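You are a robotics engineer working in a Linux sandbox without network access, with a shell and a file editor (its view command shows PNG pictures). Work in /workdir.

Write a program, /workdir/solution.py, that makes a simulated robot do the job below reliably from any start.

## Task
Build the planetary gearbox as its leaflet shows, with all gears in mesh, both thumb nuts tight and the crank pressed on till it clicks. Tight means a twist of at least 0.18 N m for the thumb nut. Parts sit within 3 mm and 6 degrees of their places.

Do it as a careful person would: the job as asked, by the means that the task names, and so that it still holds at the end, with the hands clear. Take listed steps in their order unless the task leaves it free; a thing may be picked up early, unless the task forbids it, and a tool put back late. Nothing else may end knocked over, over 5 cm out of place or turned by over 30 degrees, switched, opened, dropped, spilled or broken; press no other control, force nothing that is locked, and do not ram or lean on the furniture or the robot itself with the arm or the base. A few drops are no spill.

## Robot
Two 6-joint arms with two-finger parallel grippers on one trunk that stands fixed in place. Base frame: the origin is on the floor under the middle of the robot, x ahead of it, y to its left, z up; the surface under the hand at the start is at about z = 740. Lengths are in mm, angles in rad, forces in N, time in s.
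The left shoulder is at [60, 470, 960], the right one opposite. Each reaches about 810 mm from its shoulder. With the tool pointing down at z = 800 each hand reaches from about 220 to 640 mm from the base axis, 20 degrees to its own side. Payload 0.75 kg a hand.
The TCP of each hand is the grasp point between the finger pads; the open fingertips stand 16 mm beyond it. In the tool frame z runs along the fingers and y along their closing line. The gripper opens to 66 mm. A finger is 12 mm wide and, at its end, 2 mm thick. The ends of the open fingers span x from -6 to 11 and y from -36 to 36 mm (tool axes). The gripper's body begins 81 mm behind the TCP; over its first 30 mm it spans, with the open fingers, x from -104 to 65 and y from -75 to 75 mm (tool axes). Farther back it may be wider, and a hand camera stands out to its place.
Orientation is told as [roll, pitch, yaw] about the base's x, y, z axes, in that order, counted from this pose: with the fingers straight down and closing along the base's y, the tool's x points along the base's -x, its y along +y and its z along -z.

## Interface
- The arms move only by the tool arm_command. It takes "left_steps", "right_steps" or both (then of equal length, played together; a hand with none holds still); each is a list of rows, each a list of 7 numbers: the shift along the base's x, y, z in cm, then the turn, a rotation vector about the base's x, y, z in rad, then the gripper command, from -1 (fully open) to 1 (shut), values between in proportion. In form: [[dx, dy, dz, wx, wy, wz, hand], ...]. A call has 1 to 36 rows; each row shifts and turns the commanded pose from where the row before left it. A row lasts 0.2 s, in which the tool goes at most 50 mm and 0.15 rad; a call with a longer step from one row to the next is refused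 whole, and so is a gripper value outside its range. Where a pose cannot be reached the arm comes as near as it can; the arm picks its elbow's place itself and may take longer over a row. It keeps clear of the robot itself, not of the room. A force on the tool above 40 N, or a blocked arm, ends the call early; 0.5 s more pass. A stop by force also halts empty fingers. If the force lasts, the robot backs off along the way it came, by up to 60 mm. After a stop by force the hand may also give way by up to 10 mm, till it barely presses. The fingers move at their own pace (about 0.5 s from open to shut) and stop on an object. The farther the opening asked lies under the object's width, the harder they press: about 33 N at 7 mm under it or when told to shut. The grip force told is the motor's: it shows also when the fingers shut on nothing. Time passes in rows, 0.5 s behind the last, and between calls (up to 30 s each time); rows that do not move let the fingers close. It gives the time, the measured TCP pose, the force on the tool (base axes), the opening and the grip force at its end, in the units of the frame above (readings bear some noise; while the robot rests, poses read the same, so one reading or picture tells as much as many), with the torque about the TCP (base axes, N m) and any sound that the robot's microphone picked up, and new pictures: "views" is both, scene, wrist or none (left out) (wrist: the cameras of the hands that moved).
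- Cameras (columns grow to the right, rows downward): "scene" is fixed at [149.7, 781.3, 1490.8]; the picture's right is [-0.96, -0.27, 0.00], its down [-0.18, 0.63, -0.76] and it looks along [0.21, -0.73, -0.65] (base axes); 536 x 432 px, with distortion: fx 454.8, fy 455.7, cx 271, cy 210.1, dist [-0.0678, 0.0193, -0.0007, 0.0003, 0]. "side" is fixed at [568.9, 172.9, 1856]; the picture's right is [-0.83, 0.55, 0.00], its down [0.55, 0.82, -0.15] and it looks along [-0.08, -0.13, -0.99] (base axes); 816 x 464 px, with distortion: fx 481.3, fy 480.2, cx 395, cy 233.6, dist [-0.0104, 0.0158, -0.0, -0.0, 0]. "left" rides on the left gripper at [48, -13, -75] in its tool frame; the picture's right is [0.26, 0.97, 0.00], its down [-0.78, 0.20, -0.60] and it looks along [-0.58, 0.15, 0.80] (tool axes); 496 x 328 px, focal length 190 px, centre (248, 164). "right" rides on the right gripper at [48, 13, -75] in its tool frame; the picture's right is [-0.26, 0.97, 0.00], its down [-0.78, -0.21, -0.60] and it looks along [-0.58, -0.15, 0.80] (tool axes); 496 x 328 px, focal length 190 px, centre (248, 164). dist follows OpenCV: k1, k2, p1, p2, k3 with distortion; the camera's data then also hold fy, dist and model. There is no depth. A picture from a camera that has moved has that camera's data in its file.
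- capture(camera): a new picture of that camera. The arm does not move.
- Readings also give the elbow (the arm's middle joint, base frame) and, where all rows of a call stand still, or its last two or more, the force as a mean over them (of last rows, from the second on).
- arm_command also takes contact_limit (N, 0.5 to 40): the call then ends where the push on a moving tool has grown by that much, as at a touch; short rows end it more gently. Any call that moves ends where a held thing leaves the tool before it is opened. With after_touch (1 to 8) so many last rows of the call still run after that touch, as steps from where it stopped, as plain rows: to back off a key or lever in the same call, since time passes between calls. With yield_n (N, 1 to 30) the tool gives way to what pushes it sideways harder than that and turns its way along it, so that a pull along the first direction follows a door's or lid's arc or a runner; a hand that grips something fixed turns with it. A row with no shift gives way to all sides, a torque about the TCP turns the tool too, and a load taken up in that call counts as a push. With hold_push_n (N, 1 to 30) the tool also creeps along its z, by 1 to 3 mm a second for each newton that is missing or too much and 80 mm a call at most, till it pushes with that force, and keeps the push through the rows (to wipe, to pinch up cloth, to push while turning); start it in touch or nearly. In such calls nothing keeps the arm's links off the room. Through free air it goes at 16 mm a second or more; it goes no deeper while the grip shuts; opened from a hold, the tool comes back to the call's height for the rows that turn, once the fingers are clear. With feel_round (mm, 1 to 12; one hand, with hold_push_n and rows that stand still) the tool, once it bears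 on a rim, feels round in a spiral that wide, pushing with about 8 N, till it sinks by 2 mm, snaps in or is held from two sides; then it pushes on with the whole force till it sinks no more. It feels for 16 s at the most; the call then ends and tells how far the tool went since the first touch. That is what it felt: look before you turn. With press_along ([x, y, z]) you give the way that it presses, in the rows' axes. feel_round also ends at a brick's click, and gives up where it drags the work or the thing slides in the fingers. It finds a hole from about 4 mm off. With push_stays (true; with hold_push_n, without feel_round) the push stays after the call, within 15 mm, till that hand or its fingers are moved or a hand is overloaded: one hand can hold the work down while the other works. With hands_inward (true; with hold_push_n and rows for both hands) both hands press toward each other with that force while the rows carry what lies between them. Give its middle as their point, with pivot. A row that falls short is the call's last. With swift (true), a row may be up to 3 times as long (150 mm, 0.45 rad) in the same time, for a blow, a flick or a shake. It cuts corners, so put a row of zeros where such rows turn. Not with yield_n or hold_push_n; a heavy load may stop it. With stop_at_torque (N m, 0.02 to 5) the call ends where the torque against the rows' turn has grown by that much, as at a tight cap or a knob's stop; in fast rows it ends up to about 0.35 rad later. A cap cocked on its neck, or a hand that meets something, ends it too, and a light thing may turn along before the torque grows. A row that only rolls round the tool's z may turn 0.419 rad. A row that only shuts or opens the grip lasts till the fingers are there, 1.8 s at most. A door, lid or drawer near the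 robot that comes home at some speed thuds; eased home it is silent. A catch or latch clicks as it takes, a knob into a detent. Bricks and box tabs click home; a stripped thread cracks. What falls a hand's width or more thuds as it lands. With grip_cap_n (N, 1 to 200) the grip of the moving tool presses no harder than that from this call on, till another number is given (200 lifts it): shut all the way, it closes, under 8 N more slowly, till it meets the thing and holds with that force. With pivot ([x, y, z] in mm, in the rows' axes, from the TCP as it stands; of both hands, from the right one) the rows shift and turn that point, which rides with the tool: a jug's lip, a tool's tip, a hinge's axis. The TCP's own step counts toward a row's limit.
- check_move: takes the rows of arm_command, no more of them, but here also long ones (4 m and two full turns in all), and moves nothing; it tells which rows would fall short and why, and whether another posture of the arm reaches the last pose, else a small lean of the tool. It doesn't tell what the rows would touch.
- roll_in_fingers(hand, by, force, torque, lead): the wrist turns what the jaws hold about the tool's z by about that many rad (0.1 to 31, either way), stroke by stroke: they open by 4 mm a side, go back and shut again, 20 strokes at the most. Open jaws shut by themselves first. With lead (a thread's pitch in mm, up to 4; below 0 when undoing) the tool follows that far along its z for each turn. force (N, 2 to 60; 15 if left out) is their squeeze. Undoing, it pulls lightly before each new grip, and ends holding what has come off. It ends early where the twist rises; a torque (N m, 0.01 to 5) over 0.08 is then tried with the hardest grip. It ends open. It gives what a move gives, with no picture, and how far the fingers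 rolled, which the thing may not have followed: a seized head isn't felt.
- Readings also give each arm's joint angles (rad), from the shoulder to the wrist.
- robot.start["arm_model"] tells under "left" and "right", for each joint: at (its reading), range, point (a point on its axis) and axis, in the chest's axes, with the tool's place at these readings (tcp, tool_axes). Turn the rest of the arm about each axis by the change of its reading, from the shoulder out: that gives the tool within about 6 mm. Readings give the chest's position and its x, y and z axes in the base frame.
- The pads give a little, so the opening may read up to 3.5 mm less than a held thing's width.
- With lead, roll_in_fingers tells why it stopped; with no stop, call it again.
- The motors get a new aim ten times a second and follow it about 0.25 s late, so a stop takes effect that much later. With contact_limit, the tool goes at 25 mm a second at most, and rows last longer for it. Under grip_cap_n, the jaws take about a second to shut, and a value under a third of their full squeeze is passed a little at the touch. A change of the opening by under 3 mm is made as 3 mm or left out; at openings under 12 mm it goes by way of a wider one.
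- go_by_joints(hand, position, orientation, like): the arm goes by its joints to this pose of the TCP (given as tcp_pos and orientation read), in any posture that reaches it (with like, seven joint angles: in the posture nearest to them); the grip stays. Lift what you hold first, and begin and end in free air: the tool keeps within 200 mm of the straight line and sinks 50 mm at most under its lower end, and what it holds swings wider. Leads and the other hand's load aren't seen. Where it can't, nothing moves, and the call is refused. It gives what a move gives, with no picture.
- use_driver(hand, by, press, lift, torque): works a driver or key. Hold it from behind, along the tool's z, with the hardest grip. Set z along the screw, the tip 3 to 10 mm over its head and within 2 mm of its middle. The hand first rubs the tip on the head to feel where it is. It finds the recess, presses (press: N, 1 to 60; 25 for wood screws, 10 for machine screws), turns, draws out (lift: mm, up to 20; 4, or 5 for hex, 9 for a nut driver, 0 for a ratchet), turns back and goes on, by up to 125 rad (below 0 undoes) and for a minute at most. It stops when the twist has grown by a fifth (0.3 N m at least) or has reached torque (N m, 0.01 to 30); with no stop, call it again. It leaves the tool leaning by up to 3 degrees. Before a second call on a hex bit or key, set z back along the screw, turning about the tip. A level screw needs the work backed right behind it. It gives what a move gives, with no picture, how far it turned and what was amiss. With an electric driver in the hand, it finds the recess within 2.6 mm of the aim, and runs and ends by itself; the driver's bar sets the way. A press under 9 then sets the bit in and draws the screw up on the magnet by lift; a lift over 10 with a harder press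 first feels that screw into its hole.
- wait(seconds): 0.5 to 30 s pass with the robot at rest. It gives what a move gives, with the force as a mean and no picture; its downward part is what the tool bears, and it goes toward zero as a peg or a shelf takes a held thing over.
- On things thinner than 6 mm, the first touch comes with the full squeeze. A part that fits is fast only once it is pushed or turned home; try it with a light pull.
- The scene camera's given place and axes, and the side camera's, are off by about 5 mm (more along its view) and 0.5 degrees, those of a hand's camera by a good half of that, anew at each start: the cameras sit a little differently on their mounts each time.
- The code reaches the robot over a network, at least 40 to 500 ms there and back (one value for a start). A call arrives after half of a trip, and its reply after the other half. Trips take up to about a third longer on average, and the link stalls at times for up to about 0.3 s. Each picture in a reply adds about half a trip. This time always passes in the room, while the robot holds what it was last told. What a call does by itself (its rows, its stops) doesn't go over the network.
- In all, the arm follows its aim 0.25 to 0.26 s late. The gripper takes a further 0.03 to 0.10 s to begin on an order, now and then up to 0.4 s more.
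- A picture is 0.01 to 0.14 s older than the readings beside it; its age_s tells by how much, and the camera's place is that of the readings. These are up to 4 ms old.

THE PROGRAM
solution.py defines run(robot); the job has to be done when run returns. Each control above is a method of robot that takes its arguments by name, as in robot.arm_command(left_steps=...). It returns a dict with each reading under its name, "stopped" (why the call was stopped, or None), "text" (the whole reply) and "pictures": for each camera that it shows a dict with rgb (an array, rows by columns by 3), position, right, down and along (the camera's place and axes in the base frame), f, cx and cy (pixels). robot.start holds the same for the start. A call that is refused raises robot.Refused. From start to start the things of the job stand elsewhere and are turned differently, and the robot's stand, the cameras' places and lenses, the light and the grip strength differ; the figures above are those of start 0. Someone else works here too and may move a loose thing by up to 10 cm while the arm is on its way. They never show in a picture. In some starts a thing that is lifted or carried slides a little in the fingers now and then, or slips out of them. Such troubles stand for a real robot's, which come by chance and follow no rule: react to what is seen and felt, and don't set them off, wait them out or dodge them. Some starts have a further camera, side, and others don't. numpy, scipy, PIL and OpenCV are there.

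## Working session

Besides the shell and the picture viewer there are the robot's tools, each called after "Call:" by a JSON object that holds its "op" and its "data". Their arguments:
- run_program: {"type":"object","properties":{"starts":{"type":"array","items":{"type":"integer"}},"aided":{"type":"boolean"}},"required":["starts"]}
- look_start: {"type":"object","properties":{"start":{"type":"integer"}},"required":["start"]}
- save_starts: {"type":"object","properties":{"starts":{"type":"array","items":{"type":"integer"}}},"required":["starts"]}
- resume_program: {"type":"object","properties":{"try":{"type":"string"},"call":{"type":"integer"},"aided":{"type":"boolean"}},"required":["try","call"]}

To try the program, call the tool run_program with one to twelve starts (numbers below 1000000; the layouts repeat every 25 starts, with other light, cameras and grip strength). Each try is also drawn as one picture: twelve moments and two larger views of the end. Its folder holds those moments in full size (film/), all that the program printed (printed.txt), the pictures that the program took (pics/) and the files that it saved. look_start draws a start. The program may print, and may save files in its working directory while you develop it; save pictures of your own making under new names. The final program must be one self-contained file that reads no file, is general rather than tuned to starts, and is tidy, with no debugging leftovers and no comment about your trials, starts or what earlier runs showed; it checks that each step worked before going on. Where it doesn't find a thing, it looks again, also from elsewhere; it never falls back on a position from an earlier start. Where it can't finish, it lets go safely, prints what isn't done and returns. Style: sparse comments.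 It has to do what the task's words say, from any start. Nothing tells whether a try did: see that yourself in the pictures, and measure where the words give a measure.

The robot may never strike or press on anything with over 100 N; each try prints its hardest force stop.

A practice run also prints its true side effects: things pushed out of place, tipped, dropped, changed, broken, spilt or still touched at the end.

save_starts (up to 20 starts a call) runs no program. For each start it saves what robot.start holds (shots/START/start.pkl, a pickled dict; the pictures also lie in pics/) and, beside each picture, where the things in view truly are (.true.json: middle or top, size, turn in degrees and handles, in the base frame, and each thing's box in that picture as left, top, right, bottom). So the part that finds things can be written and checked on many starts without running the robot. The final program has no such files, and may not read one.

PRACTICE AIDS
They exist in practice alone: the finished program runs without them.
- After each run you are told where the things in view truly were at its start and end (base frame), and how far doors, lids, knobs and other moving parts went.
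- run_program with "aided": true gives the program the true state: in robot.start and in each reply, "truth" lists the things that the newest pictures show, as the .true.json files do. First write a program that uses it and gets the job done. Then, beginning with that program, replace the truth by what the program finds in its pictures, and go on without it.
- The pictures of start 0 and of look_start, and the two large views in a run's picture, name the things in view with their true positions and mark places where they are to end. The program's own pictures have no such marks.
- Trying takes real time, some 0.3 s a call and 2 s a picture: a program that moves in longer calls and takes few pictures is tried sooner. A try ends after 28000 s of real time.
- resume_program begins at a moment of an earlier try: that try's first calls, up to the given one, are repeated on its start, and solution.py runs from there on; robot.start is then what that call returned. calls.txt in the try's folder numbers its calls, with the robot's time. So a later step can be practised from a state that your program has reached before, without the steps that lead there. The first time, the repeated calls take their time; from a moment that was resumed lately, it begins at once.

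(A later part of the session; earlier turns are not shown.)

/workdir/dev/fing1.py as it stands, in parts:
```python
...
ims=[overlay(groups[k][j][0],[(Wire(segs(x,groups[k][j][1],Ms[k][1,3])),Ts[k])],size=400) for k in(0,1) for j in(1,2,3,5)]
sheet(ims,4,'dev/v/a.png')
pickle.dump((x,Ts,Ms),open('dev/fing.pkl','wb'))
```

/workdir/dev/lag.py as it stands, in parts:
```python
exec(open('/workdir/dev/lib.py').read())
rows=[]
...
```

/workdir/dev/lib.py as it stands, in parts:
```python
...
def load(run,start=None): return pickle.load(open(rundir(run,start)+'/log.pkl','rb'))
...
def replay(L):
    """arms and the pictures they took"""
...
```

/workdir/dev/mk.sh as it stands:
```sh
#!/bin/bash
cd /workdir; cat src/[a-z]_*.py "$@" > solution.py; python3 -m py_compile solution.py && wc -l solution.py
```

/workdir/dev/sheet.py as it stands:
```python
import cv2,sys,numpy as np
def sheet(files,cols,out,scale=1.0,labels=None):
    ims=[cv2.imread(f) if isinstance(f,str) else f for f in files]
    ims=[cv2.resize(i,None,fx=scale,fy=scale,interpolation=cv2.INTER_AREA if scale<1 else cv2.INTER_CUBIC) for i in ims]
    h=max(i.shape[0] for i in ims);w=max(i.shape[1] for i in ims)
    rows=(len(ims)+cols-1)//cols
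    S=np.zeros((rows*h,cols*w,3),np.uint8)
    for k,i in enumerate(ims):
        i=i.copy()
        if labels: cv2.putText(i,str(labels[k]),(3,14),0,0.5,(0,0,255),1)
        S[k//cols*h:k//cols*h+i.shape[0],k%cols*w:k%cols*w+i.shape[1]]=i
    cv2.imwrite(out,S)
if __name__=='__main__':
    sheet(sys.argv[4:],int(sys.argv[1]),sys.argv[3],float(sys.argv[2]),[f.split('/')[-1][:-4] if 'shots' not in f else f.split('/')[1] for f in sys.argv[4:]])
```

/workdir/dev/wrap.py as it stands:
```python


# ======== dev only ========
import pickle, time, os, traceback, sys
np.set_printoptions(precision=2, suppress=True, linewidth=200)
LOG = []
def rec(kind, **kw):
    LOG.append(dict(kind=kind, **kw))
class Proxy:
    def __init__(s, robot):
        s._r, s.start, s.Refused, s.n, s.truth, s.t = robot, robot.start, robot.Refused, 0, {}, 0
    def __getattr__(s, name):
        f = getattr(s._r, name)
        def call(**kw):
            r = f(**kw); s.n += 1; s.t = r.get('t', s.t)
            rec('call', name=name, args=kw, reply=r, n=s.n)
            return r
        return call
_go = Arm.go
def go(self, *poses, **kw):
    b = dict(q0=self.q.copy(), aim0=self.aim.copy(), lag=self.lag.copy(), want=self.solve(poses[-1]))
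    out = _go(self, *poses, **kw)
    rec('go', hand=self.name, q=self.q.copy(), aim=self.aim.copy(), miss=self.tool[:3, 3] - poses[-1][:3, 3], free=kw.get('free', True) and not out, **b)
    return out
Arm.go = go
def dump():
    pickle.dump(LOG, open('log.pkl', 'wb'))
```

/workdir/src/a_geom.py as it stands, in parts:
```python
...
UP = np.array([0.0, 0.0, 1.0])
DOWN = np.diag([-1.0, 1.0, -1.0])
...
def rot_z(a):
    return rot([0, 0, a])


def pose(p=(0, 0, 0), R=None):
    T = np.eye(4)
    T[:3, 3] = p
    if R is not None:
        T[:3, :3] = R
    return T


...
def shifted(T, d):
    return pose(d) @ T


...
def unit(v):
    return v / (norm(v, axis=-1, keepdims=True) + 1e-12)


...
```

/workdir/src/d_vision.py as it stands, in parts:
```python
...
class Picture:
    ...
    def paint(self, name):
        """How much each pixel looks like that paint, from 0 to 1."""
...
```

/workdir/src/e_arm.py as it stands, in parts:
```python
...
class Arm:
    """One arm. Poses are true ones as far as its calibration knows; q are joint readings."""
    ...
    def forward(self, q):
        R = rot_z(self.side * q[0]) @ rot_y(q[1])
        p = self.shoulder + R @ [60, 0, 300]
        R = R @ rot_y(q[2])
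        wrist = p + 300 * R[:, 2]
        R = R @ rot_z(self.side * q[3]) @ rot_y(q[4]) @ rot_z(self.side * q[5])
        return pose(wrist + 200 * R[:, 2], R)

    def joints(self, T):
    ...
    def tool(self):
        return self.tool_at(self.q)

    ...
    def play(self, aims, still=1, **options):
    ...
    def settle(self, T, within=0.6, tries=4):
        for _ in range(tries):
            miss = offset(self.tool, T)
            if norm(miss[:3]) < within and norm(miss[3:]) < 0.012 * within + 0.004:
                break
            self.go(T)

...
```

Call:
{"op": "run_program", "data": {"starts": [1], "aided": true}}

```text
start 1: the program ran to its end; ended at 101 s after 96 calls; force stops 0; side effects: none; picture: runs/012_start1/film.png
truly, at the start (base frame, mm): gearbox base middle [514.0, -29.0, 786.0], turned -152.0 degrees; thrust bearing middle [652.0, -61.0, 744.0], turned -131.0 degrees; pulley carrier middle [624.0, -482.0, 755.0], turned 166.0 degrees; geared carrier middle [331.0, 103.0, 756.0], turned -164.0 degrees; ring gear middle [586.0, 152.0, 750.0], turned -9.0 degrees; ring gear middle [349.0, 232.0, 750.0], turned -168.0 degrees; planet gear middle [632.0, -234.0, 747.0], turned 177.0 degrees; planet gear middle [670.0, -297.0, 747.0], turned -131.0 degrees; planet gear middle [296.0, -229.0, 747.0], turned 172.0 degrees; planet gear middle [429.0, -320.0, 747.0], turned 28.0 degrees; planet gear middle [501.0, -205.0, 747.0], turned 114.0 degrees; planet gear middle [575.0, -318.0, 747.0], turned -103.0 degrees; sun gear middle [303.0, -167.0, 758.0], turned 161.0 degrees; bridge bar middle [325.0, 10.0, 744.0], turned 3.0 degrees; thumb nut middle [561.0, 324.0, 747.0], turned 57.0 degrees; hand crank middle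 [421.0, -171.0, 750.0], turned 27.0 degrees
truly, at the end (base frame, mm): gearbox base middle [514.0, -29.0, 786.0], turned -152.0 degrees; thrust bearing middle [652.0, -61.0, 744.0], turned -131.0 degrees; pulley carrier middle [624.0, -482.0, 755.0], turned 166.0 degrees; geared carrier middle [331.0, 103.0, 756.0], turned -164.0 degrees; ring gear middle [586.0, 152.0, 750.0], turned -9.0 degrees; ring gear middle [349.0, 232.0, 750.0], turned -168.0 degrees; planet gear middle [632.0, -234.0, 747.0], turned 177.0 degrees; planet gear middle [670.0, -297.0, 747.0], turned -131.0 degrees; planet gear middle [296.0, -229.0, 747.0], turned 172.0 degrees; planet gear middle [429.0, -320.0, 747.0], turned 28.0 degrees; planet gear middle [501.0, -205.0, 747.0], turned 114.0 degrees; planet gear middle [575.0, -318.0, 747.0], turned -103.0 degrees; sun gear middle [303.0, -167.0, 758.0], turned 161.0 degrees; bridge bar middle [325.0, 10.0, 744.0], turned 3.0 degrees; thumb nut middle [561.0, 324.0, 747.0], turned 57.0 degrees; hand crank middle [421.0, -171.0, 750.0], turned 27.0 degrees
radial
[[ 4.6  5.7  4.7  4.1  4.6  4.   4.3  4.3  3.8]
 [-0.7 -0.3 -0.7 -0.5 -0.5 -0.2 -0.6 -0.6 -0.8]
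 [ 3.4  4.1  4.   3.6  3.8  3.5  5.2  3.3  3. ]]
side
[[ 2.9  2.8  3.   2.6  3.3  3.   3.4  3.   2.5]
 [ 0.1 -1.2 -1.1 -0.5 -0.5 -0.6 -0.9  0.2 -1.1]
 [ 3.4  3.9  4.   4.2  4.7  4.8  4.9  4.4  4.6]]
ramp z
[[ 2.5  2.9  2.8  3.1  3.1  3.4  3.7  3.7  4.4  4.3  4.4  4.7  4.6  5.   4.7  4.6  4.4  4.3]
 [-1.1 -1.1 -1.1 -1.1 -1.1 -1.2 -1.2 -1.2 -1.  -1.  -0.9 -1.  -0.9 -0.9 -1.  -1.  -1.  -1. ]
 [ 4.7  4.8  4.8  4.8  4.9  5.   5.   5.   5.   5.   4.9  4.9  4.8  4.6  3.4  3.2  3.1  2.9]]
ramp side
[[ 4.3  4.   4.   4.   3.9  3.9  4.   4.   4.4  4.3  4.5  4.4  4.3  4.5  4.   4.   4.   3.8]
 [-1.  -0.8 -0.9 -0.9 -0.9 -0.9 -2.1 -2.1 -2.3 -2.4 -3.9 -3.9 -4.  -4.2 -5.9 -6.  -6.  -6.1]
 [ 2.9  2.9  2.8  2.7  2.6  2.5  2.6  2.6  2.5  2.4  2.1  2.   1.9  1.8  2.   1.9  1.9  1.8]]
ramp z, no still
[[ 3.8  3.8  3.8  4.5  4.6  4.9  4.9  5.7  5.6  5.5  5.3  5.4  5.3  5.   5.4  5.5  6.   5.6]
 [-6.1 -6.3 -6.3 -6.4 -7.7 -7.7 -7.8 -8.  -8.1 -7.9 -7.9 -8.  -8.  -8.1 -8.2 -8.3 -8.4 -8.2]
 [ 1.8  1.8  1.7  1.6  1.4  1.3  1.2  1.   0.8  0.2  0.1 -0.1 -0.2 -0.3 -0.8 -2.  -2.5 -3.7]]
t: 100.6
left_tcp_pos: [300.3, 452.5, 954.2]
left_orientation: [0.007, -0.024, 0.002]
left_ft_force: [0.0, 0.2, 0.1]
left_ft_torque: [-0.01, 0.0, 0.01]
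left_gripper_width: 66.1
left_finger_force: 0.0
left_joint angles: [0.08, -0.339, 0.0, 2.281, -0.009, 1.176, 0.084]
left_elbow: [17.1, 472.9, 1263.0]
right_tcp_pos: [354.9, -100.6, 896.3]
right_orientation: [0.017, -0.028, 0.302]
right_ft_force: [1.2, 0.8, 1.6]
right_ft_torque: [-0.06, 0.04, 0.0]
right_gripper_width: 66.1
right_finger_force: 0.1
right_joint angles: [0.897, 0.457, 0.0, 1.478, 0.0, 1.175, 0.593]
right_elbow: [175.9, -325.0, 1203.1]
right joints allow a turn about the tool's z of: [2.443, -3.665]
chest position: [-0.2, -0.1, 960.0]
chest axes: [[1.0, 0.0, 0.0], [0.0, 1.0, 0.0], [0.0, 0.0, 1.0]]
```

```bash
cd /workdir; cat > dev/t2.py <<'E'
def run(robot):
    robot=Proxy(robot);rec('start',reply=robot.start)
    a=Arm(robot,'right');l=Arm(robot,'left');l.go(pose([300,450,950],DOWN))
    T=pose([345,-100,900],rot_z(0.3)@DOWN)
    a.go(T);a.settle(T)
    def m(): return np.r_[B@(a.tool[:3,3]-T[:3,3]),1e3*(a.q-q0)[[0,5]]]
    A0=a.aim.copy();F=a.forward(A0);q0=a.q.copy()
    out=unit((T[:3,3]-a.shoulder)*[1,1,0]);sd=np.cross(UP,out);B=np.array([out,sd,UP])
    F=shifted(F,-8*sd);a.play([a.joints(F)])
    for tag,d,w in(('plain .3',-sd*0.3,0),('wiggle .01',-sd*0.3,.01),('wiggle .04',-sd*0.3,.04)):
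        M=[]
        for i in range(18):
            F=shifted(F,d);q=a.joints(F);a.play([q]+([q+[0,0,0,0,0,w],q] if w else []),still=1);M.append(m())
        print(tag);print(np.array(M).T[[1,4]].round(1))
    M=[];q=a.aim.copy()
    for i in range(24):
        q=q+[0,0,0,0,0,.002];a.play([q],still=1);M.append(m())
    print('roll');print(np.array(M).T[[4]].round(1))
    A0=q;F=a.forward(A0)
    for w in(0,0.04):
        M=[]
        for i in range(9):
            a.play([a.joints(shifted(F,[0,0,25]))],still=1);a.play([A0]+([A0+[0,0,0,0,0,w],A0] if w else []),still=1);M.append(m())
        print('updown',w);print(np.array(M).T[:3].round(1))
    dump()
E
dev/mk.sh dev/wrap.py dev/t2.py
```

```text
706 solution.py
```

Call:
{"op": "run_program", "data": {"starts": [1], "aided": true}}

```text
start 1: the program ran to its end; ended at 148 s after 121 calls; force stops 0; side effects: none; picture: runs/013_start1/film.png
truly, at the start (base frame, mm): gearbox base middle [514.0, -29.0, 786.0], turned -152.0 degrees; thrust bearing middle [652.0, -61.0, 744.0], turned -131.0 degrees; pulley carrier middle [624.0, -482.0, 755.0], turned 166.0 degrees; geared carrier middle [331.0, 103.0, 756.0], turned -164.0 degrees; ring gear middle [586.0, 152.0, 750.0], turned -9.0 degrees; ring gear middle [349.0, 232.0, 750.0], turned -168.0 degrees; planet gear middle [632.0, -234.0, 747.0], turned 177.0 degrees; planet gear middle [670.0, -297.0, 747.0], turned -131.0 degrees; planet gear middle [296.0, -229.0, 747.0], turned 172.0 degrees; planet gear middle [429.0, -320.0, 747.0], turned 28.0 degrees; planet gear middle [501.0, -205.0, 747.0], turned 114.0 degrees; planet gear middle [575.0, -318.0, 747.0], turned -103.0 degrees; sun gear middle [303.0, -167.0, 758.0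], turned 161.0 degrees; bridge bar middle [325.0, 10.0, 744.0], turned 3.0 degrees; thumb nut middle [561.0, 324.0, 747.0], turned 57.0 degrees; hand crank middle [421.0, -171.0, 750.0], turned 27.0 degrees
truly, at the end (base frame, mm): gearbox base middle [514.0, -29.0, 786.0], turned -152.0 degrees; thrust bearing middle [652.0, -61.0, 744.0], turned -131.0 degrees; pulley carrier middle [624.0, -482.0, 755.0], turned 166.0 degrees; geared carrier middle [331.0, 103.0, 756.0], turned -164.0 degrees; ring gear middle [586.0, 152.0, 750.0], turned -9.0 degrees; ring gear middle [349.0, 232.0, 750.0], turned -168.0 degrees; planet gear middle [632.0, -234.0, 747.0], turned 177.0 degrees; planet gear middle [670.0, -297.0, 747.0], turned -131.0 degrees; planet gear middle [296.0, -229.0, 747.0], turned 172.0 degrees; planet gear middle [429.0, -320.0, 747.0], turned 28.0 degrees; planet gear middle [501.0, -205.0, 747.0], turned 114.0 degrees; planet gear middle [575.0, -318.0, 747.0], turned -103.0 degrees; sun gear middle [303.0, -167.0, 758.0], turned 161.0 degrees; bridge bar middle [325.0, 10.0, 744.0], turned 3.0 degrees; thumb nut middle [561.0, 324.0, 747.0], turned 57.0 degrees; hand crank middle [421.0, -171.0, 750.0], turned 27.0 degrees
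plain .3
[[ -7.2  -7.4  -7.9  -8.   -8.   -8.   -8.1  -8.2  -9.   -9.   -9.1  -9.8  -9.8 -10.7 -10.9 -11.  -11.  -11. ]
 [-13.2 -13.7 -17.  -16.5 -17.2 -17.1 -16.8 -17.  -18.7 -19.2 -19.3 -20.8 -20.1 -22.  -22.3 -23.8 -23.8 -24. ]]
wiggle .01
[[-11.1 -11.9 -12.4 -12.4 -12.5 -12.6 -12.9 -13.4 -13.5 -13.7 -14.1 -14.2 -14.6 -15.  -15.2 -15.6 -15.7 -16.3]
 [-23.3 -27.  -28.1 -26.9 -26.3 -26.9 -25.9 -29.4 -27.1 -27.2 -25.  -25.3 -28.2 -29.1 -29.4 -30.3 -30.6 -31.9]]
wiggle .04
[[-17.9 -18.3 -18.1 -18.2 -18.7 -18.2 -18.7 -18.8 -19.7 -20.  -19.7 -20.1 -20.5 -21.  -21.5 -21.1 -21.6 -22.1]
 [-31.8 -31.1 -35.6 -42.4 -30.9 -40.3 -32.5 -40.2 -38.6 -38.2 -45.7 -43.7 -40.3 -43.9 -38.2 -45.1 -46.  -45.6]]
roll
[[-45.8 -45.9 -45.1 -45.2 -39.3 -39.4 -38.9 -39.1 -39.9 -32.1 -32.1 -33.  -28.2 -28.2 -28.2 -20.4 -20.4 -20.4 -14.4 -14.4 -14.2 -12.1  -8.5  -8.5]]
updown 0
[[  3.1   1.7   3.3   4.5   4.8   3.4   3.2   3.5   2.7]
 [-22.9 -22.9 -23.2 -23.2 -23.2 -23.1 -23.  -23.2 -23. ]
 [ 13.4  13.   16.2  15.9  15.4  13.8  14.1  14.4  13.3]]
updown 0.04
[[  3.7   1.9   2.5   2.7   3.6   3.4   3.    3.2   2.7]
 [-22.9 -23.8 -23.9 -23.4 -23.4 -23.5 -23.8 -23.3 -23.8]
 [ 13.5  12.7  12.2  14.8  15.7  12.8  14.   13.5  13.8]]
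```

```bash
cd /workdir; python3 - <<'E'
exec(open('/workdir/dev/lib.py').read())
ims=[]
for s in range(4):
    L=load(9,s);arms,pics=replay(L);c=[]
    for p in pics:
        m=(p.paint('orange')*p.free>.6).astype(np.uint8);n,lab,st,ce=cv2.connectedComponentsWithStats(m)
        for i in range(1,n):
            if 200<st[i,4]<3000 and st[i,1]>2 and st[i,2]<90 and st[i,3]<90: c.append((st[i,4],p,ce[i]))
    for a,p,ce in sorted(c,key=lambda t:-t[0])[:2]:
        M=np.array([[5,0,200-5*ce[0]],[0,5,200-5*ce[1]]]);ims.append(cv2.warpAffine(p.raw[:,:,::-1].astype(np.uint8),M,(400,400),flags=cv2.INTER_CUBIC))
    print([t for p in pics for t in p.truth or [] if 'crank' in t['name']][:1], [t for e in L if e['kind']=='call' for t in e['reply'].get('truth',[]) if 'crank' in t['name']][:1])
sheet(ims,4,'dev/v/a.png')
E
```

```text
[] []
[{'name': 'hand crank', 'centre': [421.0, -171.0, 750.0], 'size': [54.0, 24.0, 32.0], 'yaw': 27.0, 'tilt': 92, 'foot_top_z': [734.0, 766.0]}] [{'name': 'hand crank', 'centre': [421.0, -171.0, 750.0], 'size': [54.0, 24.0, 32.0], 'yaw': 27.0, 'tilt': 92, 'foot_top_z': [734.0, 766.0]}]
[] []
[] []
```

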